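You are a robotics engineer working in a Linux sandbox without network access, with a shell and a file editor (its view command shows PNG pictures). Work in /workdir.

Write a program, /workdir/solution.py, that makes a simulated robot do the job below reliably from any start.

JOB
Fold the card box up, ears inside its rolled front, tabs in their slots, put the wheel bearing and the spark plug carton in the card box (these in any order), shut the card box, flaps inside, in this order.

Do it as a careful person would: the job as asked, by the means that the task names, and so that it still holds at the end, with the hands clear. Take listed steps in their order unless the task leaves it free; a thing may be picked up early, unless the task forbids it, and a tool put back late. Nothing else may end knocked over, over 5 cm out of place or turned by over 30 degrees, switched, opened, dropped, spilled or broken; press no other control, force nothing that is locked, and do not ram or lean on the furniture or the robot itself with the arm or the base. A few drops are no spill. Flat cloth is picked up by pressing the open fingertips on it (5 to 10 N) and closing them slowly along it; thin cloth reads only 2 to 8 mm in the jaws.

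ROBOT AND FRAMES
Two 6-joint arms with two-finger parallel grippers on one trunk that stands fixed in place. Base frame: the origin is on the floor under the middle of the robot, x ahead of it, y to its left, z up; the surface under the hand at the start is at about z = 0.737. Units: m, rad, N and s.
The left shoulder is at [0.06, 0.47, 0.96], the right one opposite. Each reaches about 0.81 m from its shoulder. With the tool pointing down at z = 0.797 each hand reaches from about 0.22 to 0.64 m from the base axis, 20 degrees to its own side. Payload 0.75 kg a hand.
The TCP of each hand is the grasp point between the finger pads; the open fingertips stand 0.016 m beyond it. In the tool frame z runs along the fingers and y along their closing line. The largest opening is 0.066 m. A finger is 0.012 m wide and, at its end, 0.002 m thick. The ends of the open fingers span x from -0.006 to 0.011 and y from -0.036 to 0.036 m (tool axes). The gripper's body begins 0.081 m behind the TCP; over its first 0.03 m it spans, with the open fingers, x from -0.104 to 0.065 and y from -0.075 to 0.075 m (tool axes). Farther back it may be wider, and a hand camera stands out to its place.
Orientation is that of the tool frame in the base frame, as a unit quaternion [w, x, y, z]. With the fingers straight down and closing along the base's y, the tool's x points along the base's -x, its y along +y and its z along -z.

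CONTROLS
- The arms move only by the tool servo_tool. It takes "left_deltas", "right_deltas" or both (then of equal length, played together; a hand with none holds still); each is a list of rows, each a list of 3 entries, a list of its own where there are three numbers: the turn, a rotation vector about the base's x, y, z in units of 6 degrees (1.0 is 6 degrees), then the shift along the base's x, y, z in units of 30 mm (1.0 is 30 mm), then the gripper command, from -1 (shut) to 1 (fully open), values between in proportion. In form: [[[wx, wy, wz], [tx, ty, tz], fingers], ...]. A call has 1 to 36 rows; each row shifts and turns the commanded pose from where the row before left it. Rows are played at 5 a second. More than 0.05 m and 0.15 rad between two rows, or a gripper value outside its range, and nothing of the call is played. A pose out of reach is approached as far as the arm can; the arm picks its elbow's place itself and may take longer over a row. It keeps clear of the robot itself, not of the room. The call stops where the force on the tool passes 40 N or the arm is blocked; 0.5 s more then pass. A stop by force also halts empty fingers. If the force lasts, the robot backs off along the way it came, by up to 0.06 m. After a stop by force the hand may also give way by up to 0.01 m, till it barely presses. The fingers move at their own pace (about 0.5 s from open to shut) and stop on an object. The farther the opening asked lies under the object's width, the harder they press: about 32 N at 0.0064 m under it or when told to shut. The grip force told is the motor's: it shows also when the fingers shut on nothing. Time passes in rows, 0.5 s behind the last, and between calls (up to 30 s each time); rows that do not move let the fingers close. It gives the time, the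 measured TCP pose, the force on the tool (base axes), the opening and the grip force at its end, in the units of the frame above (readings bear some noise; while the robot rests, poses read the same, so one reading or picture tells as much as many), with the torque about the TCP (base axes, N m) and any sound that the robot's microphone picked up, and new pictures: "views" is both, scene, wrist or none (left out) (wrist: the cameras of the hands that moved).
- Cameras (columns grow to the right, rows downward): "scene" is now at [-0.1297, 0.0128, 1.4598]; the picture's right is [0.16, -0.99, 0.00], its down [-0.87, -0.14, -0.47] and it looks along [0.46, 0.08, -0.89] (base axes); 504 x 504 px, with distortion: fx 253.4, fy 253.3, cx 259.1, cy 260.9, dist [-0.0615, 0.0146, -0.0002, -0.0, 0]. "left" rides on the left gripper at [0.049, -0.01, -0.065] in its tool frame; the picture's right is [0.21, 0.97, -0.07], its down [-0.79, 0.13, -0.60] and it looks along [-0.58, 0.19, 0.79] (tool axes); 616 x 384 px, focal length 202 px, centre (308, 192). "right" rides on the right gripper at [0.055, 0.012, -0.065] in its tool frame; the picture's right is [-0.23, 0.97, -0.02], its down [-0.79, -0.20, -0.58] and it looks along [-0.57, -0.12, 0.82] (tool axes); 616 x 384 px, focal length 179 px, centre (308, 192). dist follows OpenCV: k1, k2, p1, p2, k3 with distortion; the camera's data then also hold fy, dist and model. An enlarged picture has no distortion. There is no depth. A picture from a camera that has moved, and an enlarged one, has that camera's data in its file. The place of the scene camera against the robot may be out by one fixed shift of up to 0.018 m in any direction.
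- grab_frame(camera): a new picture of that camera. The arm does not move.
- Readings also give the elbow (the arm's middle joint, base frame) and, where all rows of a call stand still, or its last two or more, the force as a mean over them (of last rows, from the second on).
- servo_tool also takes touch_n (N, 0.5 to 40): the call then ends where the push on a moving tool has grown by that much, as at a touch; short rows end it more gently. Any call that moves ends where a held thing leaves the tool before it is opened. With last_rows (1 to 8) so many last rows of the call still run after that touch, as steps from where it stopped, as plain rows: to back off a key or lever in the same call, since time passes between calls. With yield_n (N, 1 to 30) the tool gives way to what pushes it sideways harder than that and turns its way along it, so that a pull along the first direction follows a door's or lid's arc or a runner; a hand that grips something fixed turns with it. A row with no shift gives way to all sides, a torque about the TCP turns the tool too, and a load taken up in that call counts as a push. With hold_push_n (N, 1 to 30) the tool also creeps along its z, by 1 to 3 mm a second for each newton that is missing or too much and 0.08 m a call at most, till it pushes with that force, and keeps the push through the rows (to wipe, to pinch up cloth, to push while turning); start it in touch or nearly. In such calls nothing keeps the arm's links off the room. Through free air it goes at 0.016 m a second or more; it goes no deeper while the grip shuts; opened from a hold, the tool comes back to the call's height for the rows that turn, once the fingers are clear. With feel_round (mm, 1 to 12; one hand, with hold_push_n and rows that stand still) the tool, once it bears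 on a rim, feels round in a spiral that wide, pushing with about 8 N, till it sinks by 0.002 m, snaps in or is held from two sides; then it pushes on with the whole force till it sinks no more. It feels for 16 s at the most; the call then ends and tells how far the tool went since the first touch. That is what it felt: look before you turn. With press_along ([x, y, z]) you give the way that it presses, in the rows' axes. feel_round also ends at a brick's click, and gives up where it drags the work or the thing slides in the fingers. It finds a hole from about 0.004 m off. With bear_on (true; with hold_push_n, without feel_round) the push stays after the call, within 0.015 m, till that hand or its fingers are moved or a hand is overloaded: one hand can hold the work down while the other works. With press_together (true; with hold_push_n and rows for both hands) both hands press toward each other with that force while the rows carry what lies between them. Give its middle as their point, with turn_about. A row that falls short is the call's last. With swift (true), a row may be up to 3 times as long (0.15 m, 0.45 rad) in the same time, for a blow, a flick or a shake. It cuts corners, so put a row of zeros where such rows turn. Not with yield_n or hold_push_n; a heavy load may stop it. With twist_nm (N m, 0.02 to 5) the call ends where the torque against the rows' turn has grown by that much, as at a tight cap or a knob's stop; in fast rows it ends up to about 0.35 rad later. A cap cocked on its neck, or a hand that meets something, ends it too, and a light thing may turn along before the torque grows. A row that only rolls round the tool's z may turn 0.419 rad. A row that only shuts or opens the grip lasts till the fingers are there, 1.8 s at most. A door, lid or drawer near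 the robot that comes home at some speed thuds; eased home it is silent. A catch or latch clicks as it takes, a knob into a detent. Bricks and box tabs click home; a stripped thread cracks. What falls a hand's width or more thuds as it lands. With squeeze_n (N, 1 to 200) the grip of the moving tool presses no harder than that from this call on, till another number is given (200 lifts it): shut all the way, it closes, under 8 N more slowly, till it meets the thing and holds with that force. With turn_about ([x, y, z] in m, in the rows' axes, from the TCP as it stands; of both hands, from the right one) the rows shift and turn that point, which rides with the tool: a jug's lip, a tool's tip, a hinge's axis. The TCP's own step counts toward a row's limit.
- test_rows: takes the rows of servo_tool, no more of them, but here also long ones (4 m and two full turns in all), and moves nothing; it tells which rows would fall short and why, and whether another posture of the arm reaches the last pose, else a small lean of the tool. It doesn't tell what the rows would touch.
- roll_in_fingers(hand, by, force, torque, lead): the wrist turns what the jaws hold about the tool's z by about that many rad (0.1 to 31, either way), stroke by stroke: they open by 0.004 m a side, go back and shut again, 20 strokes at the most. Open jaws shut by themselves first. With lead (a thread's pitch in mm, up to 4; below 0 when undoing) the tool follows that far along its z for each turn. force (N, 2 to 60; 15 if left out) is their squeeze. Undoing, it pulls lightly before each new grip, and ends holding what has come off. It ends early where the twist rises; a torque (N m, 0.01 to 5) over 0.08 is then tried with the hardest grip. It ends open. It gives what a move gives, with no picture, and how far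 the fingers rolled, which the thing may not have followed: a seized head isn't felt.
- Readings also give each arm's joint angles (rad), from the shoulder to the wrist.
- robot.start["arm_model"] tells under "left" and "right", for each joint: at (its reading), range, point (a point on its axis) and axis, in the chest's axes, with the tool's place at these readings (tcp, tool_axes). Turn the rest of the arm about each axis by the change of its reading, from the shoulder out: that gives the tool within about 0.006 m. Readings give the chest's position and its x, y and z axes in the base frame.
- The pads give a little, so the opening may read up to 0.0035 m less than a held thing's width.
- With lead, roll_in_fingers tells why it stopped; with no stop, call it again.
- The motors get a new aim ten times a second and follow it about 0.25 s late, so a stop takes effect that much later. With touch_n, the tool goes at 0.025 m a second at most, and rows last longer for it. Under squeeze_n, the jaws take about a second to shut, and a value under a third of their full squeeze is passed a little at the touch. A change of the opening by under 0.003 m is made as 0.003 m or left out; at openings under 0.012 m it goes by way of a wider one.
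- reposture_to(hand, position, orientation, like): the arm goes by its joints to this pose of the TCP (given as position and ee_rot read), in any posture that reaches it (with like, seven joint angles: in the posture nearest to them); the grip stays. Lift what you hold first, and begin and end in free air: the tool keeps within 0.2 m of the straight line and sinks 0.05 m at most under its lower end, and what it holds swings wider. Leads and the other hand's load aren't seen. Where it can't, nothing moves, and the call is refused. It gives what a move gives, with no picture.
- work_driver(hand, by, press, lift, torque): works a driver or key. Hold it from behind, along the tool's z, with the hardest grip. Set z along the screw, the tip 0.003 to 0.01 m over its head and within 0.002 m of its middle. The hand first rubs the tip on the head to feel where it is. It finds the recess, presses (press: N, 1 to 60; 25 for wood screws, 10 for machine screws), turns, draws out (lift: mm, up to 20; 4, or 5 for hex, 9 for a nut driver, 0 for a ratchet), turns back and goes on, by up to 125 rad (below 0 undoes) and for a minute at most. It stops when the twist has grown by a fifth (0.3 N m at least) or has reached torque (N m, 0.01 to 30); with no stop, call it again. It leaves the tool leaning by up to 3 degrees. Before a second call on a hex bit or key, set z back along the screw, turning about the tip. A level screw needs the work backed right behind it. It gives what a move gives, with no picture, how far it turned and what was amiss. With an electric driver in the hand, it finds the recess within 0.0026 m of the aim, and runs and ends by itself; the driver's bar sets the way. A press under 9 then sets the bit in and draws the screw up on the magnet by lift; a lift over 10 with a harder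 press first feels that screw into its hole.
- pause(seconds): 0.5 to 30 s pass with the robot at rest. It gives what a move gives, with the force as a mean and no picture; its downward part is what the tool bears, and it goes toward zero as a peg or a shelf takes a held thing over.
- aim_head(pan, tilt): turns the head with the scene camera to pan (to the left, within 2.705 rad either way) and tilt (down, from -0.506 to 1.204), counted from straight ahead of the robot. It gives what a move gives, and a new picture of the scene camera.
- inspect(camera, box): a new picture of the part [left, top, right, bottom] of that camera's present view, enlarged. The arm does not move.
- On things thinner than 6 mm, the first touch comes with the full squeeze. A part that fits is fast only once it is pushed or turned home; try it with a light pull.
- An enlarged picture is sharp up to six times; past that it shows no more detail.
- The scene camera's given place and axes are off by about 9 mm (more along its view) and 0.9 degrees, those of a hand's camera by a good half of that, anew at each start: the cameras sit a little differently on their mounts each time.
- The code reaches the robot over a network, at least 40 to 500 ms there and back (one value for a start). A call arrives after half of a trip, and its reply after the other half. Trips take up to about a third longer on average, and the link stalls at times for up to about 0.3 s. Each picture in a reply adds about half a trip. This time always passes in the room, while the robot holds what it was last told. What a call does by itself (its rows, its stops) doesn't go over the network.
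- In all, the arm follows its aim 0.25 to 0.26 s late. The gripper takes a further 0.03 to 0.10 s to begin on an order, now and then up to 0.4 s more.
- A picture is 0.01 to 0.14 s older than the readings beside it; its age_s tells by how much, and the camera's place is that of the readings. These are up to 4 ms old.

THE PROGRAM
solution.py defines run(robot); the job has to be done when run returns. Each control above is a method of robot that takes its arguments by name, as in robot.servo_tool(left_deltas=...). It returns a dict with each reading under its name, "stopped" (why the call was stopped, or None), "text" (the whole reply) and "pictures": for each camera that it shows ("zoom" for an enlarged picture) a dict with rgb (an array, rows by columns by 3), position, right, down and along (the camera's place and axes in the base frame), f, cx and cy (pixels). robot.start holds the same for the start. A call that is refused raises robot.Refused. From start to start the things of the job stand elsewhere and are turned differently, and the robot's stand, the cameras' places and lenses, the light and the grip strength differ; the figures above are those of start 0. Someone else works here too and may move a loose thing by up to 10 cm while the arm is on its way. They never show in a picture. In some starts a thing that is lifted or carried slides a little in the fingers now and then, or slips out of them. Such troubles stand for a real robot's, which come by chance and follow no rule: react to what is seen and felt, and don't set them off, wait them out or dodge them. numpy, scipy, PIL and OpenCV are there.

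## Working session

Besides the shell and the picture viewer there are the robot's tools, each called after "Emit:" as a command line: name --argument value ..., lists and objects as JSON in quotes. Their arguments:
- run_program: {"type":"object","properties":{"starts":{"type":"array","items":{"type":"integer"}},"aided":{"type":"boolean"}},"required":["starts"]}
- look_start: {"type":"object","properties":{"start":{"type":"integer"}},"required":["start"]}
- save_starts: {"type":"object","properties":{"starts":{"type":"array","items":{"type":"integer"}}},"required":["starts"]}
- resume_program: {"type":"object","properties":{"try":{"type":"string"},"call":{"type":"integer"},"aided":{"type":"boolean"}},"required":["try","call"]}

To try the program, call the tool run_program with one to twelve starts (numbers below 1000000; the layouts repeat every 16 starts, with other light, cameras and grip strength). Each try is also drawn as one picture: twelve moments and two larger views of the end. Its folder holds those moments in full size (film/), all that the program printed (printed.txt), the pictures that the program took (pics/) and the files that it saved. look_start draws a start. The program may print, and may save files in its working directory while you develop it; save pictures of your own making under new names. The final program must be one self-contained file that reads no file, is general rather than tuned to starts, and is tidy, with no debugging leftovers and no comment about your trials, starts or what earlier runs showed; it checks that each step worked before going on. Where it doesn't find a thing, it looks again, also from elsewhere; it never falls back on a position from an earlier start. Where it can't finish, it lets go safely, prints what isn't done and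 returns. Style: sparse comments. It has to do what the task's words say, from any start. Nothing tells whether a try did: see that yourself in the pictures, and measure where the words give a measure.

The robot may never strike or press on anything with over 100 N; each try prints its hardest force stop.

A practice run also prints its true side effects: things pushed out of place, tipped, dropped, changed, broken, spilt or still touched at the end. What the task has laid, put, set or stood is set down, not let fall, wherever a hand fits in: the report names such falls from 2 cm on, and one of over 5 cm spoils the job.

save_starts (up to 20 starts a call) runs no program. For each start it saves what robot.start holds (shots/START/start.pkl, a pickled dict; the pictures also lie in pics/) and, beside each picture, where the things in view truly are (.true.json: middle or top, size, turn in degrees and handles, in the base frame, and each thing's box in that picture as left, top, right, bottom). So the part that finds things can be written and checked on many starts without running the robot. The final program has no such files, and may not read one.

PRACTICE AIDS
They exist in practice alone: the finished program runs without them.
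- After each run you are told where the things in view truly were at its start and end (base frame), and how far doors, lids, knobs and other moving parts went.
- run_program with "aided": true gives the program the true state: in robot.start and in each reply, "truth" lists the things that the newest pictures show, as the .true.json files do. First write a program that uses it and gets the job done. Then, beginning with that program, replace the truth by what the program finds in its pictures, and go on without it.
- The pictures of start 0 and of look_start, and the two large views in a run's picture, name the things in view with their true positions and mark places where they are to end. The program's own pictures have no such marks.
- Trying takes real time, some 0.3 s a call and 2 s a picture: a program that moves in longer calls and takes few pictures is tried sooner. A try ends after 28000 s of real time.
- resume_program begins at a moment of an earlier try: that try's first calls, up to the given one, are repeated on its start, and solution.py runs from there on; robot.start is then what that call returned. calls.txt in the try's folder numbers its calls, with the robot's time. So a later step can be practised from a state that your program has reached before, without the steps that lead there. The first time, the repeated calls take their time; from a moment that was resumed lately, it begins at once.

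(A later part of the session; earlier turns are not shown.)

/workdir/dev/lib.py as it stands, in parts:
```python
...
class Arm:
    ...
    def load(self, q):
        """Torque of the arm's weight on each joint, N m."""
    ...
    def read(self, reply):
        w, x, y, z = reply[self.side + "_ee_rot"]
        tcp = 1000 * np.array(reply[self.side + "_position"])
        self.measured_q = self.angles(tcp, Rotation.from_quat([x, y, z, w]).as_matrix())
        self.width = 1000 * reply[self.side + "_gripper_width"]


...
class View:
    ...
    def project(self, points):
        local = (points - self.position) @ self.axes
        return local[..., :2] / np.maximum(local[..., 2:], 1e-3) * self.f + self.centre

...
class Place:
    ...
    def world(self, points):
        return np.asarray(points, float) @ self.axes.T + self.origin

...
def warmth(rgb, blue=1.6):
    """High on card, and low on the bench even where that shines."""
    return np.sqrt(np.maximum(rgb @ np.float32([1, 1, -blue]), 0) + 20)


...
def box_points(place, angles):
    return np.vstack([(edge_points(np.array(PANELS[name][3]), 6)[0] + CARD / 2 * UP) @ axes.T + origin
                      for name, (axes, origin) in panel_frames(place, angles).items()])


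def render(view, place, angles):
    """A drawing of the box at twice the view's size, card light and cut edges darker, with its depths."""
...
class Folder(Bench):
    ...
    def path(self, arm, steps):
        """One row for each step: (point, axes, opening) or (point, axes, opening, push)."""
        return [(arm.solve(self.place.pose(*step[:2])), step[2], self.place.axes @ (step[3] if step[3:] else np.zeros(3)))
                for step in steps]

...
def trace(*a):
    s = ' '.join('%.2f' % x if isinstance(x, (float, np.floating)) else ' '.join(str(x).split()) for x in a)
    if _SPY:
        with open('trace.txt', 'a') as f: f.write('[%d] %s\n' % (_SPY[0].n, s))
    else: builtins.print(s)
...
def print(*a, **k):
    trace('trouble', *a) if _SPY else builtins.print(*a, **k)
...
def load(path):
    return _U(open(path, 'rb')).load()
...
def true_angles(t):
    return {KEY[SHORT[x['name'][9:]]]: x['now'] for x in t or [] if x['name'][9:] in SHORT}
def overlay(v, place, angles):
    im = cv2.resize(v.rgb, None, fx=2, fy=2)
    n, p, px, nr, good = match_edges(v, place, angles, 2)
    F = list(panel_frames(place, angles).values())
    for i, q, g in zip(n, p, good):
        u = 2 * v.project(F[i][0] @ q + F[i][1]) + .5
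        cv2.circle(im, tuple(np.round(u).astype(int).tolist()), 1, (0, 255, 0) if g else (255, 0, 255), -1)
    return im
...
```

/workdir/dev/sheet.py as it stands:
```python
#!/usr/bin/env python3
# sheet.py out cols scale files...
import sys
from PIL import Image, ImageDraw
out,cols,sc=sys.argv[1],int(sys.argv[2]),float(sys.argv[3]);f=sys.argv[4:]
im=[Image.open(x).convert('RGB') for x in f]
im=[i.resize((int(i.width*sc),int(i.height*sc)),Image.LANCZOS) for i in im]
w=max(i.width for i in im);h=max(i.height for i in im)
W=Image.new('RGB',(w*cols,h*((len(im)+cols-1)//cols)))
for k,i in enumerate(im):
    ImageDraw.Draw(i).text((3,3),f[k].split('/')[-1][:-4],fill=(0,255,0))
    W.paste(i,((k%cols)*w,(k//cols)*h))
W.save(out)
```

```bash
cd /workdir && ./s 56 | cut -c1-1500; ./t 56 31 490 530 | cut -c1-160
```

```text
== 056_start16 04_19:37 grip[27] [38]trouble Moving the carton again: the carton has moved.; fS=9 fS=88 nS=13 nS=86 fFE=92 nFE=89 WT=10 FW=40 [303]TEXT 'heard: click click'; [304]note clicks 2 0 12; [311]SEEN 0.72 -1.6 0.3 -0.3 WT-7 IW-11; nBE=94 fBE=94 nW=12 fW=11 FL=14 nW=91 [444]SEEN 0.67 -0.8 0.7 -0.7 fW+6; fW=103 FL=53 [465]SEEN 0.47 2.4 -0. -0.1; BW=14 BW=47 grip[499] grip[512] [530]note lag -3.27 -1.38; [536]note tucked 105 93 87; [543]SEEN 0.62 -2.2 1. -0.1 FL-24 fW+10; LID=93
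== 056_start17 04_19:37 grip[27] fS=5 [115]SEEN 0.60 5. -0.1 0.2 fS-10; fS=12 fS=87 nS=14 nS=86 [227]SEEN 0.85 -0.2 0.2 -0.1 fFE-5; fFE=85 nFE=88 [273]SEEN 0.82 0. -0.3 -0.2 WT+6; WT=10 FW=39 [305]TEXT 'heard: click click'; [306]note clicks 2 0 12; [313]SEEN 0.78 0.7 0.3 0.2 WT-8 IW-11; nBE=92 fBE=94 nW=16 fW=14 FL=15 nW=92 fW=100 FL=53 [466]SEEN 0.70 3. -0.4 0.3; BW=13 BW=48 grip[499] grip[512] [530]note lag -0.98 -2.28; [536]note tucked 105 93 87; LID=93
== 056_start24 04_19:37 grip[27] fS=10 fS=88 nS=13 nS=86 fFE=86 nFE=90 [237]TEXT 'stopped in row 14 left hand: the held thing left the tool'; [237]trouble Bending a crease again: stopped in row 14 left hand: the held thing left the tool.; WT=1 WT=12 FW=38 [299]TEXT 'heard: click click'; [300]note clicks 2 0 8; [307]SEEN 0.73 -0.3 -0.5 -0. WT-10 IW-10; [335]SEEN 0.81 -0.4 -0.9 -0.3 nBE+8; nBE=100 fBE=93 nW=15 fW=13 FL=15 [421]TEXT 'stopped in row 12 left hand: the force on the tool passed its limit at 40 N the readings are from after the stop'; [421]trouble Bending a crease again: stopped in row 12 left hand: the force on the tool passed its limit at 40 N the readings are from after the stop.; nW=14 nW=93 [459]SEEN 0.73 -0.8 -0.3 -0.5 nBE+10 fW+6; fW=102 FL=55 BW=14 BW=46 grip[513] [514]TEXT 'stopped in row 10 right hand: the held thing left the tool'; [514]trouble Moving the bearing again: stopped in row 10 right hand: the held thing left the tool.; grip[525] grip[538] [557]note lag -1.50 -1.29; [563]note tucked 105 93 87; [570]SEEN 0.78 -2.1 0.3 0.3 FL-24; LID=93
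== 056_start25 04_19:37 grip[27] grip[41] fS=9 fS=86 nS=14 nS=86 fFE=88 nFE=88 [265]SEEN 0.70 -0.3 0.1 -0.1 WT+9; WT=12 FW=39 [293]TEXT 'heard: click click'; [294]note clicks 2 0 8; [301]SEEN 0.66 -2.2 0. -0.5 WT-8 IW-11; nBE=93 fBE=94 nW=16 fW=13 FL=15 nW=93 [433]SEEN 0.58 -0.9 -0.3 -0.2 fW+11; fW=110 FL=55 [454]SEEN 0.45 -1.1 -1.5 -0.4 fW+17; BW=12 [477]SEEN 0.32 -1.9 -2.1 -0.2 FL+18 fW+19; [485]SEEN 0.42 -1.8 0.7 0.5 FL+17; BW=37 [487]SEEN 0.37 -1.6 0.4 0.5 FL+16; grip[495] [501]SEEN 0.37 -1.9 0. 0. FL+15; grip[508] [514]SEEN 0.42 -1.8 0.2 -0.2 FL+14; [527]SEEN 0.45 -1.9 -0.5 -0. FL+16 fW+18; [531]SEEN 0.47 -1.9 0.2 0.1 FL+16 fW+17; [537]note lag 0.45 2.79; [543]SEEN 0.45 3.5 0.5 0.2 LID+17 FL-9 fW+19; [543]note tucked 105 92 87; [550]SEEN 0.46 -2.1 0.6 0.2 LID-22 fW+18; LID=25 [554]SEEN 0.43 -2.1 0.5 -0. LID-22 BW+18 fW+18; [560]note lag 3.39 0.17; [566]SEEN 0.46 3.1 0.7 0.4 LID+17 fW+18; [566]note tucked 105 93 87; [573]SEEN 0.44 -1.9 0.3 -0.2 LID-25 fW+16; LID=22 [584]SEEN 0.42 -2.4 0.4 0.1 LID-25 fW+17; [588]SEEN 0.43 -2.1 0.3 0.3 LID-24 BW+19 fW+18; [591]SEEN 0.58 -2.1 1.6 1. fW+18 nW-10; [594]note lag 2.57 -0.84; [600]SEEN 0.49 4.6 0.4 0.1 LID+17 nW-10 fW+18; [600]note tucked 105 93 87; [607]SEEN 0.42 -0.9 0.6 0.3 LID-24 fW+17; LID=22 [611]SEEN 0.38 -0.5 0.5 0.4 LID-23 BW+18 fW+19; [617]note lag 2.18 -0.58; [623]note tucked 105 72 53; [626]note lag 2.51 -3.90; [632]note tucked 110 92 87; [639]SEEN 0.45 -0.9 0.4 0.3 FL+126; LID=56 [650]SEEN 0.42 -0.7 0.5 0.8 fW+21 FL+
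== 056_start27 04_19:37 grip[27] grip[41] fS=10 fS=87 nS=11 nS=87 fFE=93 nFE=87 [251]SEEN 0.89 -0.2 -0.4 -0.1 WT+9; WT=10 [257]SEEN 0.84 0.7 0.2 -0.2 IW-8; FW=37 [275]TEXT 'heard: click click'; [276]note clicks 2 0 4; nBE=95 fBE=93 nW=15 fW=15 FL=13 nW=93 fW=100 FL=53 BW=13 BW=44 grip[470] grip[483] [498]SEEN 0.67 -4. 0.8 -0.5; [501]note lag 1.10 0.77; [507]note tucked 105 91 87; LID=91
== 056_start31 04_19:37 grip[27] [43]TEXT "right hand out of reach approached as far as the arm can: row 5 row 5: the arm would meet the robot's body; short by 0.003 m and 0.0 rad"; [43]trouble Sliding the box again: a move fell short.; fS=10 fS=87 nS=13 nS=85 fFE=93 nFE=89 WT=10 FW=39 [284]TEXT 'heard: click click'; [285]note clicks 2 0 8; nBE=94 fBE=96 nW=14 fW=14 FL=15 nW=92 fW=97 [435]SEEN 0.75 -0.1 -0.6 -0.3 FL-5; FL=52 [444]SEEN 0.70 3. -0.5 0.8; BW=13 BW=47 grip[478] [488]trouble Moving the carton again: the carton has moved.; [494]trouble Moving the carton again: the right hand cannot reach its work.; [499]trouble Moving the carton again: the right hand cannot reach its work.; [504]trouble Moving the carton again: the right hand cannot reach its work.; [509]trouble Moving the carton again: the right hand cannot reach its work.; [514]trouble Moving the carton again: the right hand cannot reach its work.; [519]trouble Moving the carton again: the right hand cannot reach its work.; [524]trouble Moving the carton again: the right hand cannot reach its work.; [527]EXC 'main' 1898 'stages' 1866 'pack' 1692 'bring' 1395 Failed'the carton could not be moved';
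== 056_start31 04_19:37
493 item carton scene 648.9 -78.2 -0. 1.
493 grasp 115.84 90.33 8 0 113.49
494 grasp 115.84 15 0 0 113.47
494 trouble Moving the carton again: the right hand cannot reach its work.
498 item carton scene 649.4 -78.1 0.5 1.1
498 grasp 115.74 90.22 8 0 113.49
499 grasp 115.74 15 0 0 113.47
499 trouble Moving the carton again: the right hand cannot reach its work.
503 item carton scene 649. -78.2 0.1 1.1
503 grasp 115.67 90.53 8 0 113.49
504 grasp 115.67 15 0 0 113.47
504 trouble Moving the carton again: the right hand cannot reach its work.
508 item carton scene 649. -78.2 0.1 1.1
508 grasp 115.87 90.36 8 0 113.49
509 grasp 115.87 15 0 0 113.47
509 trouble Moving the carton again: the right hand cannot reach its work.
513 item carton scene 648.9 -78.1 0. 1.1
513 grasp 115.73 90.23 8 0 113.49
514 grasp 115.73 15 0 0 113.47
514 trouble Moving the carton again: the right hand cannot reach its work.
518 item carton scene 649.3 -78.1 0.4 1.1
518 grasp 115.77 90.26 8 0 113.49
519 grasp 115.77 15 0 0 113.47
519 trouble Moving the carton again: the right hand cannot reach its work.
523 item carton scene 649. -78.2 0.1 1. 
523 grasp 115.86 90.28 8 0 113.49
524 grasp 115.86 15 0 0 113.47
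524 trouble Moving the carton again: the right hand cannot reach its work.
527 EXC 'main' 1898 'stages' 1866 'pack' 1692 'bring' 1395 Failed'the carton could not be moved'
527 end
```

```bash
cd /workdir && ./t 56 25 428 575 | grep -v "item \|grasp" | cut -c1-170; cat > dev/d7.py <<'E'
import sys,glob; sys.path.insert(0,'dev')
from lib import *
ims=[]
for n in sys.argv[2:]:
    (views,(place,angles),choices,loose,new),t=load('runs/%s/k%03d_look.pkl'%(sys.argv[1],int(n)))
    ang={**angles,**true_angles(t)}
    v=views[0]; P=v.project(box_points(new or place,ang)); c=((P.min(0)+P.max(0))/2).astype(int)
    im=overlay(v,new or place,ang); c=np.clip(c,170,334)
    ims.append(im[2*c[1]-300:2*c[1]+300,2*c[0]-330:2*c[0]+330])
cv2.imwrite('v/a.png',np.hstack(ims)[...,::-1])
E
python3 dev/d7.py 056_start25 477 531 550
```

```text
== 056_start25 04_19:37
429 over 166.4 fW=166
433 look fW=99
433 SEEN 0.58 -0.9 -0.3 -0.2 fW+11
433 bent fW 110
439 over 104.2 FL=104
445 look FL=57
445 SEEN 0.60 -1.6 0.2 0.5 fW+17
445 bent FL 55
448 CHECKPOINT lid_flaps
449 SEEN 0.48 -1.1 0.3 -0.1 fW+17
454 look 403 -16 743 -2 0
454 SEEN 0.45 -1.1 -1.5 -0.4 fW+17
458 lifted 402 -18 743 -3 0 BW=35 LID=12
461 lifted 402 -18 743 -2 0 BW=12 LID=0
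462 SEEN 0.55 -1.7 -1.6 -0.4 fW+18
462 bent BW 12
467 over 404 -22 742 -4 0 BW=65 LID=60 FL=16
477 look 403 -24 742 -4 0 BW=35 LID=31 FL=33
477 SEEN 0.32 -1.9 -2.1 -0.2 FL+18 fW+19
485 SEEN 0.42 -1.8 0.7 0.5 FL+17
485 bent BW 37
485 CHECKPOINT lid_up
487 SEEN 0.37 -1.6 0.4 0.5 FL+16
495 gripped bearing 49.30 52.00
501 look 401 -24 742 -3 0
501 SEEN 0.37 -1.9 0. 0.  FL+15
508 gripped carton 23.80 23.80
514 look 402 -24 742 -3 0
514 SEEN 0.42 -1.8 0.2 -0.2 FL+14
516 CHECKPOINT pack
527 look 401 -8 742 0 0
527 SEEN 0.45 -1.9 -0.5 -0.  FL+16 fW+18
531 SEEN 0.47 -1.9 0.2 0.1 FL+16 fW+17
534 look BW=87 LID=64
534 SEEN 0.54 -0.8 0.9 0.9 FL+9 fW+18
537 flap in 403 -8 742 -1 0 BW=91 LID=60 FL=95
537 note lag 0.45 2.79
538 flap down 403 -13 742 -2 0 LID=66 FL=113
541 pressed 407 -7 742 -1 0 nBE=89 fBE=89 BW=86 LID=79 FL=122
543 look 407 -8 742 -1 0 BW=89 LID=75 FL=96
543 SEEN 0.45 3.5 0.5 0.2 LID+17 FL-9 fW+19
543 note tucked 105 92 87
550 look 406 -8 742 -1 0 LID=46 FL=74
550 SEEN 0.46 -2.1 0.6 0.2 LID-22 fW+18
550 bent LID 25
554 look 406 -7 742 -1 0 BW=51
554 SEEN 0.43 -2.1 0.5 -0.  LID-22 BW+18 fW+18
557 look 409 -9 742 -2 0 nBE=93 fBE=94 BW=85 LID=61 nW=93
557 SEEN 0.57 -2. 2.1 1.4 fW+18
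560 flap in 410 -10 742 -2 0 BW=91 LID=55 FL=87
560 note lag 3.39 0.17
561 flap down 413 -13 742 -2 0 WT=82 IW=97 LID=63 FL=98
564 pressed 415 -10 742 -2 0 nBE=89 fBE=89 BW=86 LID=77 FL=123
566 look fS=92 FW=89 FL=90
566 SEEN 0.46 3.1 0.7 0.4 LID+17 fW+18
566 note tucked 105 93 87
573 look LID=46 FL=75
573 SEEN 0.44 -1.9 0.3 -0.2 LID-25 fW+16
573 bent LID 22
```

View /workdir/v/a.png

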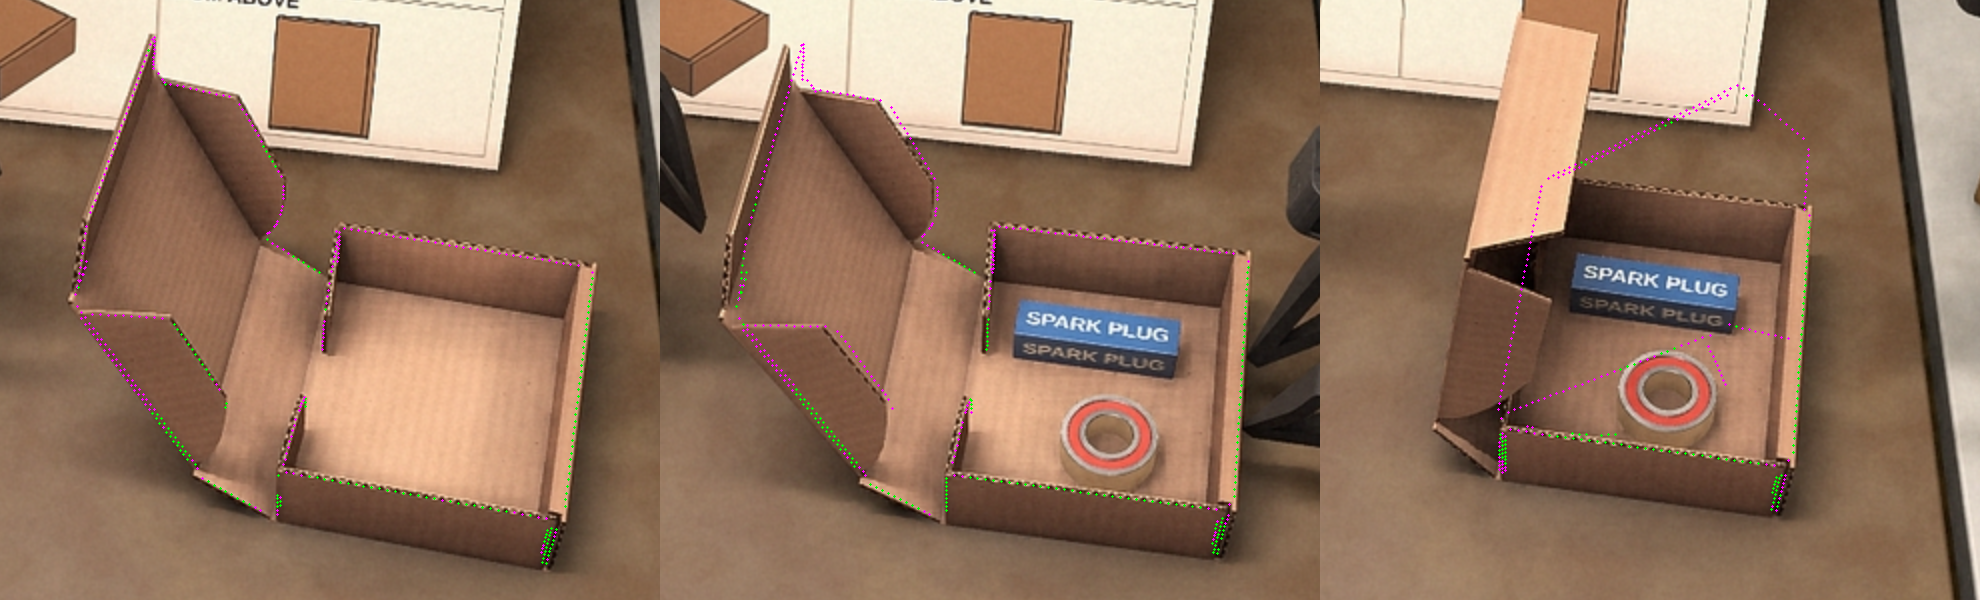

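```bash
cd /workdir && cat dev/calls.py | head -30; python3 dev/calls.py 56:25 455 470 BW LID FL nW fW nBE fBE nS fS | cut -c1-220; echo;  python3 dev/calls.py 56:25 531 543 BW LID FL nW fW nBE fBE nS fS | cut -c1-220; grep -h "over" runs/05[156]*/trace.txt | grep "LID=[2-6]" | sed 's/.*\(nS=.*\)?.*/\1/' | cut -c1-150
```

```text
#!/usr/bin/env python3
# calls.py run:start from to names
import sys,glob; sys.path.insert(0,'/workdir/dev')
from lib import *
r,s=sys.argv[1].split(':');d='/workdir/runs/%03d_start%s'%(int(r),s)
job=load(sorted(glob.glob('/workdir/runs/*_start%s/ck_position.pkl'%s),key=lambda p:(int(p[14:17])<=int(r),p))[-1])[1]
for n,name,kw,rep in pickle.load(open(d+'/log.pkl','rb')):
    if int(sys.argv[2])<=n<=int(sys.argv[3]) and name=='servo_tool':
        A={NICK[k]:v for k,v in true_angles(rep.get('truth')).items()}
        b={x['name']:x for x in rep.get('truth') or []}.get('card box')
        if b: P=Place(mine(job,1000*np.array(b['centre'])-(0,0,1.5)),b['yaw']+job.ref[1].yaw-job.ref[0].yaw)
        o=[]
        for a in job.arms:
            a.read(rep); o+=[a.side[0].upper() if a.side+'_deltas' in kw else a.side[0],P.local(a.pose[0]).round().astype(int),round(np.linalg.norm(rep[a.side+'_wrist_force']))]
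        print(n,' '.join(' '.join(map(str,o)).split()),b and '%d,%d,%d,t%d'%(*P.origin[:2],b['yaw'],b['tilt']),*['%s=%.1f'%(k,A[k]) for k in sys.argv[4:] if k in A])
455 L [ -1 278 84] 5 r [-81 -19 25] 12 395,-20,-3,t0 BW=0.0 LID=-0.0 FL=57.4 nW=95.4 fW=99.2 nBE=91.9 nS=90.7
456 L [ 1 265 16] 9 r [-81 -19 25] 12 395,-20,-3,t0 BW=0.0 LID=-0.0 FL=57.4 nW=95.4 fW=99.2 nBE=91.9 nS=90.7
457 L [ 1 263 18] 10 r [-81 -20 26] 11 395,-20,-3,t0 BW=0.0 LID=-0.0 FL=58.9 nW=95.4 fW=99.2 nBE=91.9 nS=90.4
458 L [ 0 197 145] 11 r [-82 -20 25] 12 395,-20,-3,t0 BW=35.3 LID=11.7 FL=57.7 nW=95.4 fW=99.2 nBE=91.9 nS=90.5
459 L [ 4 245 81] 13 r [-82 -19 25] 12 395,-19,-2,t0 BW=17.4 LID=2.8 FL=60.2 nW=95.4 fW=99.2 nBE=91.9 nS=90.5
460 L [ 4 245 81] 11 r [-82 -19 25] 12 395,-19,-2,t0 BW=13.7 LID=0.6 FL=58.7 nW=95.4 fW=99.2 nBE=91.9 nS=90.5
461 L [ 3 251 110] 8 r [-82 -18 25] 12 395,-20,-2,t0 BW=12.4 LID=0.1 FL=57.5 nW=95.4 fW=99.2 nBE=91.9 nS=90.5
463 L [ 0 251 130] 8 r [-81 -20 26] 13 394,-20,-3,t0 BW=12.4 LID=0.1 FL=57.5 nW=95.4 fW=99.2 nBE=91.9 nS=90.5
464 L [ -1 289 130] 12 r [-81 -20 26] 11 394,-20,-3,t0 BW=12.4 LID=0.1 FL=57.5 nBE=91.9 fBE=93.8 nS=90.5 fS=89.1
465 L [ 4 249 22] 18 r [-81 -19 26] 16 395,-21,-3,t0 BW=11.5 LID=-0.8 FL=57.5 nW=95.4 fW=99.2 nBE=91.9 nS=90.6
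466 L [ 1 80 159] 12 r [-81 -18 26] 14 395,-22,-3,t0 BW=70.0 LID=27.0 FL=57.5 nW=95.4 fW=99.2 nBE=91.9 nS=90.5
467 L [ 7 27 142] 18 r [-82 -19 26] 13 397,-24,-4,t0 BW=65.3 LID=59.9 FL=15.8 nW=95.4 fW=99.2 nBE=91.8 nS=90.5
468 L [ -7 183 118] 4 r [-82 -19 26] 12 397,-24,-4,t0 BW=35.2 LID=31.1 FL=32.8 nW=95.4 fW=99.2 nBE=91.9 nS=90.5
469 L [ -7 232 118] 12 r [-82 -19 26] 13 397,-24,-4,t0 BW=35.2 LID=31.1 FL=32.8 nW=95.4 fW=99.2 nBE=91.9 nS=90.5
470 l [ -8 232 118] 12 R [-82 -20 26] 8 397,-23,-4,t0 BW=35.2 LID=31.1 FL=32.8 nW=95.4 fW=99.1 nBE=91.9 nS=90.5

532 L [ 0 201 92] 9 r [ -1 -77 33] 11 394,-10,0,t0 BW=33.1 LID=30.1 FL=32.8 nW=95.4 fW=99.1 nS=89.8 fS=89.0
533 L [ 1 49 61] 12 r [ -1 -77 33] 13 394,-10,0,t0 BW=86.8 LID=63.8 FL=33.0 nW=95.4 fW=99.1 nBE=91.8 fBE=94.3
535 l [ 1 49 61] 11 R [ 2 -83 102] 10 394,-10,0,t0 BW=87.2 LID=63.7 FL=33.0 nW=95.4 fW=99.1 nBE=91.8 fBE=94.3
536 L [ 1 48 61] 17 r [ 3 -85 100] 11 395,-10,-1,t0 BW=88.3 LID=63.4 FL=33.0 nW=95.4 fW=99.1 nBE=91.8 fBE=94.3
537 L [ 1 46 62] 16 R [ 2 -63 70] 15 396,-10,-1,t0 BW=90.6 LID=59.8 FL=94.7 nW=95.4 fW=99.1 nBE=91.8 fBE=94.3
538 L [ 1 47 64] 16 R [ 0 -53 54] 14 396,-15,-2,t0 BW=90.6 LID=66.5 FL=112.9 nW=95.4 fW=99.1 nBE=92.6 fBE=94.3
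539 l [ 1 47 64] 12 R [ 1 -55 53] 10 396,-15,-2,t0 BW=90.5 LID=67.1 FL=112.1 nW=95.4 fW=99.1 nBE=92.6 fBE=94.3
540 l [ 1 51 64] 15 R [ -2 -44 79] 10 400,-18,-1,t0 BW=84.7 LID=72.5 FL=137.4 nW=95.1 fW=98.9 nBE=89.2 fBE=89.2
541 l [-1 45 57] 8 R [ -3 -50 49] 5 401,-9,-1,t0 BW=86.0 LID=79.0 FL=121.5 nW=94.6 fW=98.3 nBE=89.3 fBE=89.3
542 l [-2 43 58] 5 R [ -4 -108 108] 12 400,-10,-1,t0 BW=89.3 LID=74.8 FL=96.4 nW=94.6 fW=98.3 nBE=90.0 fBE=90.0 nS=89.8 fS=89.0
nS=90 nFE=90 fFE=90 nBE=94 FW=90 WT=81 IW=98 BW=91 LID=31 nW=94 fW=95 FL=56 
nS=90 nFE=90 fFE=90 nBE=93 FW=90 WT=81 IW=98 BW=91 LID=33 nW=95 fW=99 FL=57 
nS=90 nFE=90 fFE=90 nBE=93 FW=90 WT=80 IW=99 BW=91 LID=31 nW=97 fW=98 FL=59 
nS=90 nFE=90 fFE=90 nBE=93 FW=90 WT=79 IW=100 BW=91 LID=30 nW=96 fW=98 FL=55 
nS=89 nFE=90 fFE=90 nBE=93 FW=90 WT=81 IW=98 BW=91 LID=31 nW=95 fW=95 FL=49 
nS=90 nFE=90 fFE=90 nBE=91 FW=90 WT=82 IW=97 BW=91 LID=31 nW=95 fW=95 FL=58 
nS=90 nFE=90 fFE=90 nBE=91 FW=90 WT=80 IW=99 BW=91 LID=31 nW=96 fW=96 FL=57 
nS=90 nFE=90 fFE=90 nBE=93 FW=90 WT=82 IW=97 BW=91 LID=32 nW=97 fW=96 FL=56 
nS=90 nFE=90 fFE=90 nBE=92 FW=90 WT=80 IW=98 BW=91 LID=32 nW=95 fW=96 FL=55 
nS=90 nFE=90 fFE=90 nBE=92 FW=90 WT=81 IW=98 BW=91 LID=30 nW=95 fW=96 FL=57 
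nS=89 nFE=90 fFE=90 nBE=92 FW=90 WT=79 IW=100 BW=91 LID=31 nW=95 fW=99 FL=57 
nS=90 nFE=90 fFE=90 nBE=92 FW=90 WT=80 IW=99 BW=91 LID=32 nW=96 fW=96 FL=58 
nS=90 nFE=90 fFE=90 nBE=92 FW=90 WT=80 IW=99 BW=65 LID=60 nW=95 fW=99 FL=16 
nS=89 nFE=90 fFE=90 nBE=93 FW=90 WT=81 IW=98 BW=91 LID=32 nW=96 fW=100 FL=57 
nS=90 nFE=90 fFE=90 nBE=92 FW=90 WT=80 IW=99 BW=91 LID=32 nW=95 fW=96 FL=58 
```

```bash
cd /workdir && cat > dev/d8.py <<'E'
import sys,glob,re; sys.path.insert(0,'dev')
from lib import *
for d in sorted(glob.glob('runs/04[89]*')+glob.glob('runs/05*')+glob.glob('runs/06*')):
    t=open(d+'/trace.txt').read()
    m=re.search(r'\[(\d+)\] TRUE lifted',t)
    if not m: continue
    n=int(m[1]);o=[]
    for k,name,kw,rep in pickle.load(open(d+'/log.pkl','rb')):
        if k-n in (0,3,8,9,10,11,12) :
            A=true_angles(rep.get('truth'))
            o.append('%s/%s(%d)'%(round(A.get('back',-1)),round(A.get('lid',-1)),np.linalg.norm(rep.get('left_wrist_force',0))))
    print(d[5:],*o)
E
python3 dev/d8.py; python3 - <<'E'
import pickle
for k,name,kw,rep in pickle.load(open('/workdir/runs/056_start25/log.pkl','rb')):
    if k==466:
        for x in rep['truth']:
            if x['name'] in('card box lid','card box back wall'): print(x)
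E
```

```text
048_start11 38/11(14) 14/0(6) 91/30(12) 46/14(5) 46/14(11) 46/14(11) 45/14(11)
048_start7 37/12(15) 13/0(6) 91/32(14) 46/15(4) 46/15(13) 46/15(12) 45/14(12)
051_start3 36/11(15) 13/0(7) 82/11(12) 91/31(13) 46/14(4) 46/14(12) 46/14(12)
051_start4 37/13(16) 13/0(7) 83/11(12) 91/33(14) 46/15(4) 46/15(12) 46/15(11)
051_start5 36/12(15) 13/0(7) 82/11(12) 91/31(13) 46/14(4) 46/14(11) 46/14(12)
055_start10 36/11(15) 13/0(7) 81/11(13) 91/30(15) 46/14(4) 46/14(12) 46/14(13)
055_start12 37/13(13) 13/0(7) 82/11(10) 91/31(12) 46/14(3) 46/14(11) 46/14(11)
055_start13 36/12(14) 13/0(7) 81/11(10) 91/31(13) 46/14(4) 46/14(11) 46/14(11)
055_start14 36/13(14) 13/0(5) 81/11(10) 91/31(11) 46/14(5) 46/14(11) 46/14(10)
055_start2 36/12(14) 13/0(6) 82/11(10) 91/32(12) 46/15(4) 46/15(10) 46/15(10)
055_start6 37/12(14) 13/0(7) 82/11(11) 91/32(12) 46/15(4) 46/15(11) 46/15(11)
056_start16 36/11(15) 13/0(7) 81/11(12) 91/30(13) 46/14(3) 46/14(12) 46/14(12)
056_start17 37/11(12) 14/0(7) 81/11(10) 91/31(11) 46/14(4) 46/14(11) 46/14(10)
056_start24 36/12(15) 13/0(7) 82/11(12) 91/32(13) 46/15(4) 46/15(11) 46/15(10)
056_start25 35/12(11) 12/0(7) 70/27(11) 65/60(17) 35/31(3) 35/31(11) 35/31(11)
056_start27 36/13(14) 12/0(7) 82/11(11) 91/32(11) 46/15(4) 46/15(10) 46/15(10)
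056_start31 36/12(14) 13/0(7) 82/11(11) 91/32(12) 46/15(4) 46/15(11) 46/15(11)
{'name': 'card box lid', 'centre': [0.407, 0.06, 0.854], 'moves': 'turns', 'axis': [1.0, -0.06, 0.0], 'pivot': [0.407, 0.068, 0.788], 'now': 27.0, 'shut_open': [90.0, 0.0]}
{'name': 'card box back wall', 'centre': [0.407, 0.06, 0.765], 'moves': 'turns', 'axis': [1.0, -0.06, 0.0], 'pivot': [0.406, 0.052, 0.742], 'now': 70.0, 'shut_open': [90.0, 0.0]}
```

```bash
cd /workdir && cat exp/g2.py; python3 - <<'E'
import pickle
for k,name,kw,rep in pickle.load(open('/workdir/runs/056_start25/log.pkl','rb')):
    if k in (465,466,467,468):
        print(k,rep['clock'],len(kw['left_deltas']),rep['left_wrist_force'],rep['right_wrist_force'],rep['left_position'],rep['right_position'],rep['right_elbow'],rep['right_joint angles'])
        print([(x['name'][9:],x['now']) for x in rep['truth'] if 'now' in x])
for k,name,kw,rep in pickle.load(open('/workdir/runs/056_start31/log.pkl','rb')):
    if k in (455,456,457,458):
        print(k,rep['clock'],len(kw.get('left_deltas',[])),rep['left_wrist_force'],rep['right_wrist_force'],rep['left_position'],rep['right_position'],rep['right_elbow'],rep['right_joint angles'])
E
ls runs/056_start25/film; sed -n '466,469p' runs/056_start25/calls.txt
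```

```text
def main(robot, job):
    Job.look = true_look
    stages(robot, job, 'sides front_ears')
465 967.4 10 [-6.5, 14.9, 7.2] [0.7, 0.5, 15.8] [0.4155, 0.2358, 0.7738] [0.3128, -0.0458, 0.7721] [0.1951, -0.301, 1.177] [0.897, 0.588, 0.0, 1.96, 1.569, 0.342, -2.15]
[('lid flap', 57.5), ('left side', 90.6), ('left front ear', 89.6), ('lid', -0.8), ('inner wall', 99.0), ('wall top', 80.0), ('front wall', 89.5), ('left back ear', 91.9), ('right lid wing', 99.2), ('left lid wing', 95.4), ('right front ear', 89.6), ('back wall', 11.5)]
466 972.8 24 [-8.3, 7.7, 2.4] [1.5, 1.6, 13.9] [0.4035, 0.0669, 0.9093] [0.3127, -0.0458, 0.7721] [0.1951, -0.301, 1.177] [0.897, 0.588, 0.0, 1.96, 1.569, 0.342, -2.15]
[('left side', 90.5), ('lid flap', 57.5), ('left front ear', 89.6), ('lid', 27.0), ('inner wall', 99.0), ('wall top', 80.0), ('front wall', 89.5), ('right lid wing', 99.2), ('left lid wing', 95.4), ('left back ear', 91.9), ('back wall', 70.0), ('right front ear', 89.6)]
467 980.4 35 [-6.2, 16.6, 2.5] [0.3, -3.3, 13.0] [0.4085, 0.0112, 0.8926] [0.3141, -0.0474, 0.772] [0.1949, -0.3021, 1.1771] [0.894, 0.586, 0.0, 1.962, 1.571, 0.342, -2.157]
[('left side', 90.5), ('lid flap', 15.8), ('left front ear', 89.6), ('lid', 59.9), ('left lid wing', 95.4), ('inner wall', 99.0), ('wall top', 80.0), ('front wall', 89.5), ('right lid wing', 99.2), ('left back ear', 91.8), ('back wall', 65.3), ('right front ear', 89.6)]
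468 983.8 14 [0.4, -1.3, 3.5] [1.1, -0.1, 11.7] [0.4065, 0.1676, 0.8695] [0.3141, -0.0473, 0.772] [0.1949, -0.3021, 1.1771] [0.894, 0.586, 0.0, 1.962, 1.571, 0.342, -2.149]
[('left side', 90.5), ('lid flap', 32.8), ('left front ear', 89.6), ('lid', 31.1), ('inner wall', 99.0), ('wall top', 80.0), ('front wall', 89.5), ('left back ear', 91.9), ('left lid wing', 95.4), ('right lid wing', 99.2), ('right front ear', 89.6), ('back wall', 35.2)]
455 1102.5 10 [-7.5, 13.6, 7.3] [3.1, 1.1, 16.5] [0.4013, 0.2494, 0.7843] [0.3126, -0.0444, 0.7932] [0.1998, -0.3119, 1.182] [0.845, 0.564, 0.0, 1.951, 1.52, 0.489, -2.059]
456 1108.3 24 [-9.2, 7.4, 0.5] [3.6, 2.3, 13.7] [0.4017, 0.0762, 0.9227] [0.3127, -0.0446, 0.7932] [0.2, -0.3131, 1.182] [0.845, 0.564, 0.0, 1.951, 1.518, 0.489, -2.058]
457 1116.2 35 [-8.1, 9.2, 2.2] [1.6, 1.9, 14.4] [0.4033, 0.0121, 0.9078] [0.3127, -0.0446, 0.7931] [0.2, -0.3131, 1.182] [0.845, 0.564, 0.0, 1.951, 1.518, 0.489, -2.058]
458 1119.9 14 [1.5, -1.4, 3.6] [3.8, 2.1, 15.4] [0.3978, 0.1781, 0.8831] [0.3126, -0.0446, 0.7931] [0.2, -0.3131, 1.182] [0.845, 0.564, 0.0, 1.951, 1.518, 0.489, -2.058]
00_0s.png
01_55s.png
02_89s.png
03_150s.png
04_240s.png
05_335s.png
06_521s.png
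07_681s.png
08_850s.png
09_1052s.png
10_1233s.png
11_1450s.png
466 972.8 s servo_tool
467 980.4 s servo_tool
468 983.8 s servo_tool
469 984.8 s servo_tool
```

```bash
cd /workdir && cat > solution.py <<'E'
import pickle
def run(robot):
    L={k:kw for k,name,kw,rep in pickle.load(open('/workdir/runs/056_start25/log.pkl','rb'))}
    rows=L[466]['left_deltas']+L[467]['left_deltas'][:14]
    for i in range(0,len(rows),2):
        r=robot.servo_tool(left_deltas=rows[i:i+2])
        T={x['name'][9:]:x['now'] for x in r['truth'] if 'now' in x}
        print(i+2,[T.get(k) for k in ('back wall','lid','lid flap')],r['left_wrist_force'],r['right_wrist_force'])
        if i+2 in (2,12,20,24,28,38): robot.inspect(camera='scene',box=[190,170,370,350])
E
```

```text
(no output)
```

Emit:
resume_program --try "056_start25" --call 465 --aided true

```text
start 25: the program ran to its end; ended at 988 s after 25 calls; force stops 0; side effects: parts box lid is still touched; parts box left side is still touched; parts box flap is still touched; picture: runs/057_start25/film.png
truly, at the start (base frame, m): card box middle [0.392, 0.179, 0.742], turned 17.0 degrees; wheel bearing middle [0.413, -0.1, 0.75], turned -71.0 degrees; card box inside top [0.392, 0.181, 0.744], turned 17.0 degrees; spark plug carton middle [0.503, -0.095, 0.752], turned -73.0 degrees; card box back wall middle [0.364, 0.271, 0.742], turned to -0.0 degrees (shut 90.0, open 0.0); card box right back ear middle [0.465, 0.301, 0.742], turned to 0.0 degrees (shut 90.0, open 0.0); card box lid middle [0.338, 0.357, 0.742], turned to -0.0 degrees (shut 90.0, open 0.0); card box right side middle [0.493, 0.21, 0.742], turned to -0.0 degrees (shut 90.0, open 0.0); card box right lid wing middle [0.428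, 0.388, 0.742], turned to 0.0 degrees (shut 90.0, open 0.0); card box left back ear middle [0.263, 0.239, 0.742], turned to 0.0 degrees (shut 90.0, open 0.0); card box left side middle [0.291, 0.148, 0.742], turned to -0.0 degrees (shut 90.0, open 0.0); card box left lid wing middle [0.246, 0.332, 0.742], turned to 0.0 degrees (shut 90.0, open 0.0); card box front wall middle [0.42, 0.087, 0.742], turned to -0.0 degrees (shut 90.0, open 0.0); card box lid flap middle [0.313, 0.439, 0.742], turned to 0.0 degrees (shut 90.0, open 0.0); card box right front ear middle [0.521, 0.117, 0.742], turned to -0.0 degrees (shut 90.0, open 0.0); card box wall top middle [0.428, 0.061, 0.742], turned to -0.0 degrees (shut 90.0, open 0.0)
truly, at the end (base frame, m): card box middle [0.404, -0.022, 0.742], turned -4.0 degrees; wheel bearing middle [0.447, -0.217, 0.75], turned -71.0 degrees; card box inside top [0.404, -0.02, 0.744], turned -4.0 degrees; spark plug carton middle [0.336, -0.219, 0.752], turned -165.0 degrees; card box left side middle [0.323, -0.016, 0.767], turned to 90.6 degrees (shut 90.0, open 0.0); card box lid flap middle [0.404, -0.022, 0.907], turned to 16.2 degrees (shut 90.0, open 0.0); card box lid middle [0.408, 0.031, 0.84], turned to 59.9 degrees (shut 90.0, open 0.0); card box left lid wing middle [0.332, 0.02, 0.833], turned to 95.4 degrees (shut 90.0, open 0.0); card box inner wall middle [0.399, -0.087, 0.768], turned to 99.0 degrees (shut 90.0, open 0.0); card box wall top middle [0.399, -0.09, 0.791], turned to 80.0 degrees (shut 90.0, open 0.0); card box front wall middle [0.399, -0.094, 0.767], turned to 89.5 degrees (shut 90.0, open 0.0); card box right lid wing middle [0.481, 0.009, 0.833], turned to 99.2 degrees (shut 90.0, open 0.0); card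 box back wall middle [0.41, 0.059, 0.764], turned to 65.3 degrees (shut 90.0, open 0.0); card box right front ear middle [0.451, -0.094, 0.767], turned to 89.6 degrees (shut 90.0, open 0.0); card box right back ear middle [0.464, 0.04, 0.767], turned to 94.7 degrees (shut 90.0, open 0.0); card box right side middle [0.486, -0.028, 0.767], turned to 89.0 degrees (shut 90.0, open 0.0)
truly, parts that move: card box back wall turns from 90 (shut) to 0 (open) degrees: -0 at the start, -1.5 to 84.2 on the way, 65.3 at the end; card box right back ear turns from 90 (shut) to 0 (open) degrees: 0 at the start, -19.2 to 159.6 on the way, 94.7 at the end; card box lid turns from 90 (shut) to 0 (open) degrees: -0 at the start, -0.8 to 59.9 on the way, 59.9 at the end; card box right side turns from 90 (shut) to 0 (open) degrees: -0 at the start, -0 to 143 on the way, 89 at the end; card box right lid wing turns from 90 (shut) to 0 (open) degrees: 0 at the start, -0.2 to 166.3 on the way, 99.2 at the end; card box left back ear turns from 90 (shut) to 0 (open) degrees: 0 at the start, -33.8 to 156.4 on the way, 91.8 at the end; card box left side turns from 90 (shut) to 0 (open) degrees: -0 at the start, -0 to 148 on the way, 90.6 at the end; card box left lid wing turns from 90 (shut) to 0 (open) degrees: 0 at the start, 0 to 160.4 on the way, 95.4 at the end
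2 [14.4, 0.7, 57.5] [13.3, 7.7, -4.6] [0.6, 0.1, 14.4]
4 [18.5, 4.6, 57.5] [-0.9, 9.5, -3.9] [1.8, 0.2, 13.9]
6 [22.4, 8.7, 57.5] [-0.8, 9.5, -2.9] [1.8, 0.3, 14.4]
8 [25.8, 13.4, 57.5] [-0.4, 7.3, -2.1] [1.1, -0.2, 13.6]
10 [27.9, 19.7, 57.5] [0.9, 6.1, -1.3] [1.6, 1.1, 14.3]
12 [29.9, 26.0, 57.5] [2.7, 4.3, -2.6] [-0.2, 0.6, 13.5]
14 [34.6, 28.3, 57.5] [0.6, 1.6, -5.7] [2.1, 0.8, 13.4]
16 [41.3, 28.3, 57.5] [1.6, 1.0, -6.4] [1.4, 1.8, 13.6]
18 [48.3, 28.3, 57.5] [-8.6, 6.1, 1.1] [1.4, 0.8, 12.6]
20 [55.1, 28.3, 57.5] [-8.3, 6.7, 1.2] [0.9, 1.0, 13.3]
22 [62.5, 28.3, 57.5] [-0.4, 2.4, 3.0] [1.4, 1.0, 12.8]
24 [68.8, 28.3, 57.5] [-7.7, 7.5, 1.5] [1.7, 1.3, 13.0]
26 [71.7, 27.9, 57.5] [-8.5, 8.2, 2.5] [1.0, 2.3, 12.5]
28 [77.2, 27.4, 57.5] [-8.4, 8.7, 1.7] [1.2, 1.3, 11.2]
30 [83.2, 26.9, 57.5] [-9.0, 9.2, 2.0] [2.0, 2.1, 12.2]
32 [84.2, 29.4, 55.2] [-7.6, 17.2, 6.2] [0.8, -1.4, 12.2]
34 [65.3, 59.8, 16.4] [-7.2, 19.7, 2.2] [0.4, -4.4, 11.5]
36 [65.3, 59.9, 16.2] [-6.8, 19.9, 1.7] [0.6, -3.2, 13.1]
38 [65.3, 59.9, 16.2] [-7.8, 19.0, 1.9] [0.6, -3.5, 13.4]
```

```bash
cd /workdir && cat runs/057*/printed.txt; python3 dev/sheet.py v/a.png 3 1 runs/057*/pics/*zoom.png
```

```text
2 [14.4, 0.7, 57.5] [13.3, 7.7, -4.6] [0.6, 0.1, 14.4]
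4 [18.5, 4.6, 57.5] [-0.9, 9.5, -3.9] [1.8, 0.2, 13.9]
6 [22.4, 8.7, 57.5] [-0.8, 9.5, -2.9] [1.8, 0.3, 14.4]
8 [25.8, 13.4, 57.5] [-0.4, 7.3, -2.1] [1.1, -0.2, 13.6]
10 [27.9, 19.7, 57.5] [0.9, 6.1, -1.3] [1.6, 1.1, 14.3]
12 [29.9, 26.0, 57.5] [2.7, 4.3, -2.6] [-0.2, 0.6, 13.5]
14 [34.6, 28.3, 57.5] [0.6, 1.6, -5.7] [2.1, 0.8, 13.4]
16 [41.3, 28.3, 57.5] [1.6, 1.0, -6.4] [1.4, 1.8, 13.6]
18 [48.3, 28.3, 57.5] [-8.6, 6.1, 1.1] [1.4, 0.8, 12.6]
20 [55.1, 28.3, 57.5] [-8.3, 6.7, 1.2] [0.9, 1.0, 13.3]
22 [62.5, 28.3, 57.5] [-0.4, 2.4, 3.0] [1.4, 1.0, 12.8]
24 [68.8, 28.3, 57.5] [-7.7, 7.5, 1.5] [1.7, 1.3, 13.0]
26 [71.7, 27.9, 57.5] [-8.5, 8.2, 2.5] [1.0, 2.3, 12.5]
28 [77.2, 27.4, 57.5] [-8.4, 8.7, 1.7] [1.2, 1.3, 11.2]
30 [83.2, 26.9, 57.5] [-9.0, 9.2, 2.0] [2.0, 2.1, 12.2]
32 [84.2, 29.4, 55.2] [-7.6, 17.2, 6.2] [0.8, -1.4, 12.2]
34 [65.3, 59.8, 16.4] [-7.2, 19.7, 2.2] [0.4, -4.4, 11.5]
36 [65.3, 59.9, 16.2] [-6.8, 19.9, 1.7] [0.6, -3.2, 13.1]
38 [65.3, 59.9, 16.2] [-7.8, 19.0, 1.9] [0.6, -3.5, 13.4]
```

View /workdir/v/a.png

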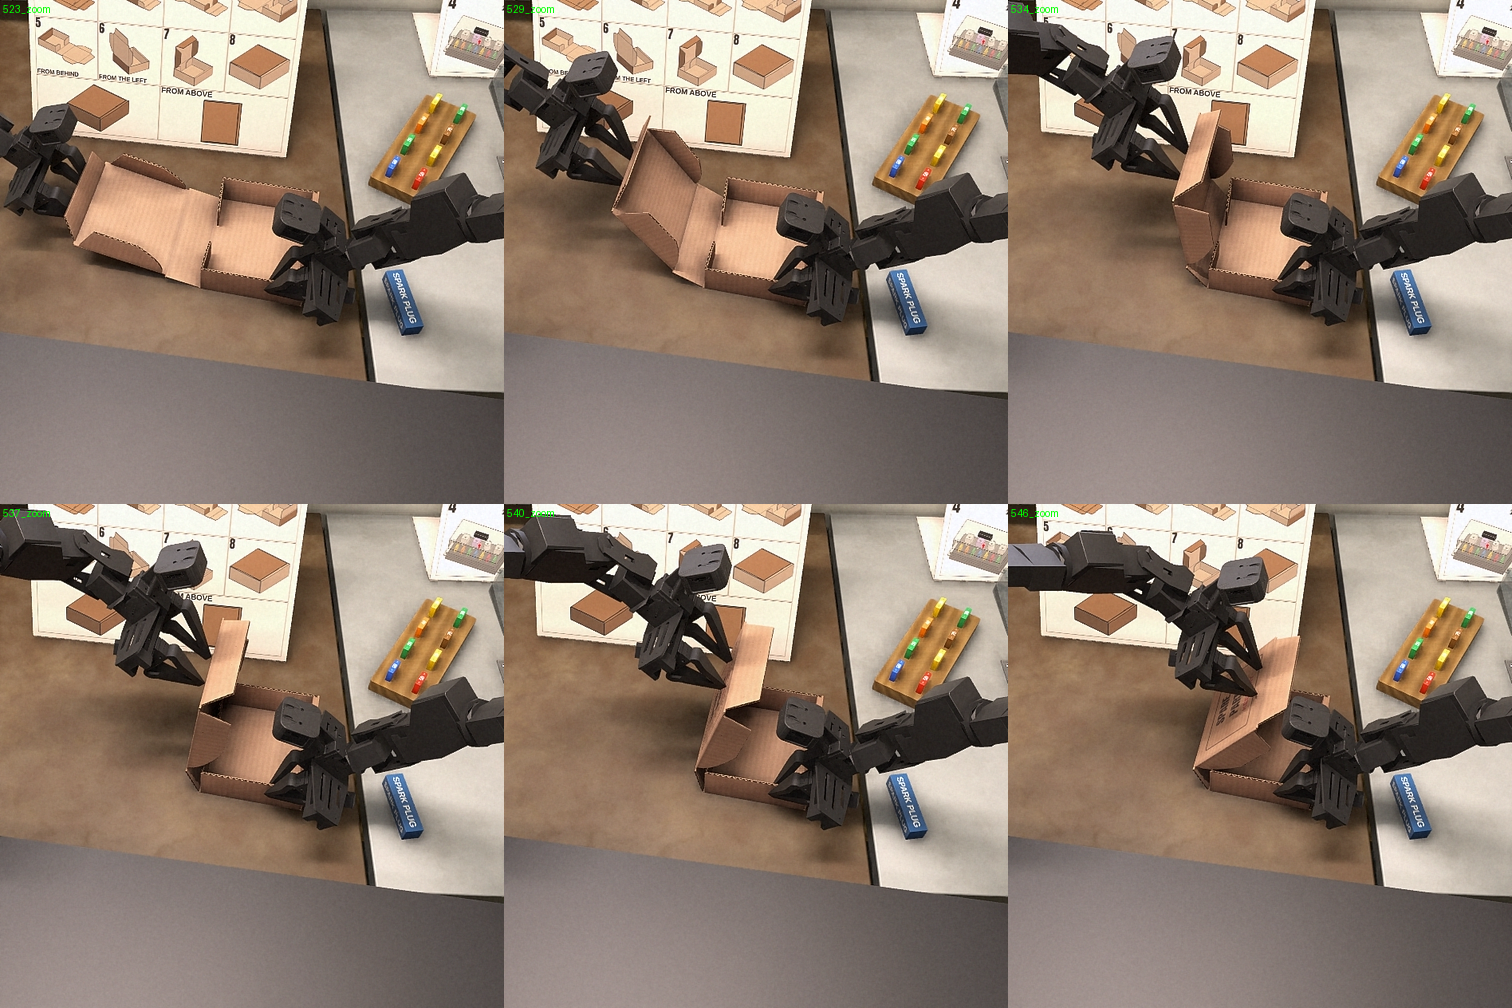

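```bash
cd /workdir && cat > dev/d9.py <<'E'
import sys,glob,re; sys.path.insert(0,'dev')
from lib import *
rows=[]
for d in sorted(glob.glob('runs/05[156]*')):
    m=re.search(r'\[(\d+)\] CHECKPOINT lid_up',open(d+'/trace.txt').read())
    if not m: continue
    (views,(place,angles),choices,loose,new),t=load('%s/k%s_look.pkl'%(d,m[1]))
    ang={**angles,**true_angles(t)};v=views[0]
    sh=cv2.resize(render(v,new,ang)[0],v.rgb.shape[1::-1],interpolation=cv2.INTER_AREA)
    e=lambda m:cv2.erode(m.astype(np.uint8),np.ones((5,5)))>0
    out=e(sh==0)&(cv2.dilate((sh>0).astype(np.uint8),np.ones((31,31)))>0)
    C=[np.median(v.rgb[k],0) for k in (e(sh>.99),e((sh>.7)&(sh<.83)),out)]
    print(d[5:],*[c.astype(int) for c in C],np.array([warmth(c) for c in C]))
    c=v.project(new.world((0,45,50))).astype(int)
    rows.append(v.rgb[max(c[1]-140,0):,c[0]-150:c[0]+150][:270])
cv2.imwrite('v/a.png',np.vstack([np.hstack(rows[i:i+5]) for i in (0,5,10)])[...,::-1])
E
python3 dev/d9.py
```

```text
051_start3 [217 178 149] [125  94  69] [105  80  87] [13.3 11.3  8.1]
051_start4 [183 159 110] [82 67 37] [84 72 68] [13.6 10.5  8.2]
051_start5 [223 196 137] [107  83  48] [131 118 108] [14.8 11.5  9.8]
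055_start10 [205 155 121] [105  70  51] [84 62 62] [13.7 10.6  8.2]
055_start12 [217 160  86] [131  88  41] [97 66 57] [16.1 13.2  9.6]
055_start13 [184 130  96] [92 57 38] [91 69 55] [13.4 10.4  9.6]
055_start14 [194 160 114] [100  74  43] [118 100  93] [13.8 11.2  9.4]
055_start2 [233 198 144] [122  96  63] [109  92  82] [14.9 11.7  9.5]
055_start6 [161 120  74] [90 60 33] [69 52 45] [13.5 10.8  8.3]
056_start16 [189 161 128] [103  80  59] [99 85 70] [12.9 10.4  9.6]
056_start17 [219 184 142] [102  75  47] [116  98  99] [14.  11.   8.7]
056_start24 [204 168 126] [92 65 34] [133 111 106] [13.8 11.1  9.7]
056_start25 [229 176 140] [113  77  58] [133 104  79] [14.2 10.8 11.4]
056_start27 [180 141  96] [89 59 33] [84 70 64] [13.7 10.7  8.5]
056_start31 [232 170 115] [133  88  51] [108  70  66] [15.4 12.6  9.6]
```

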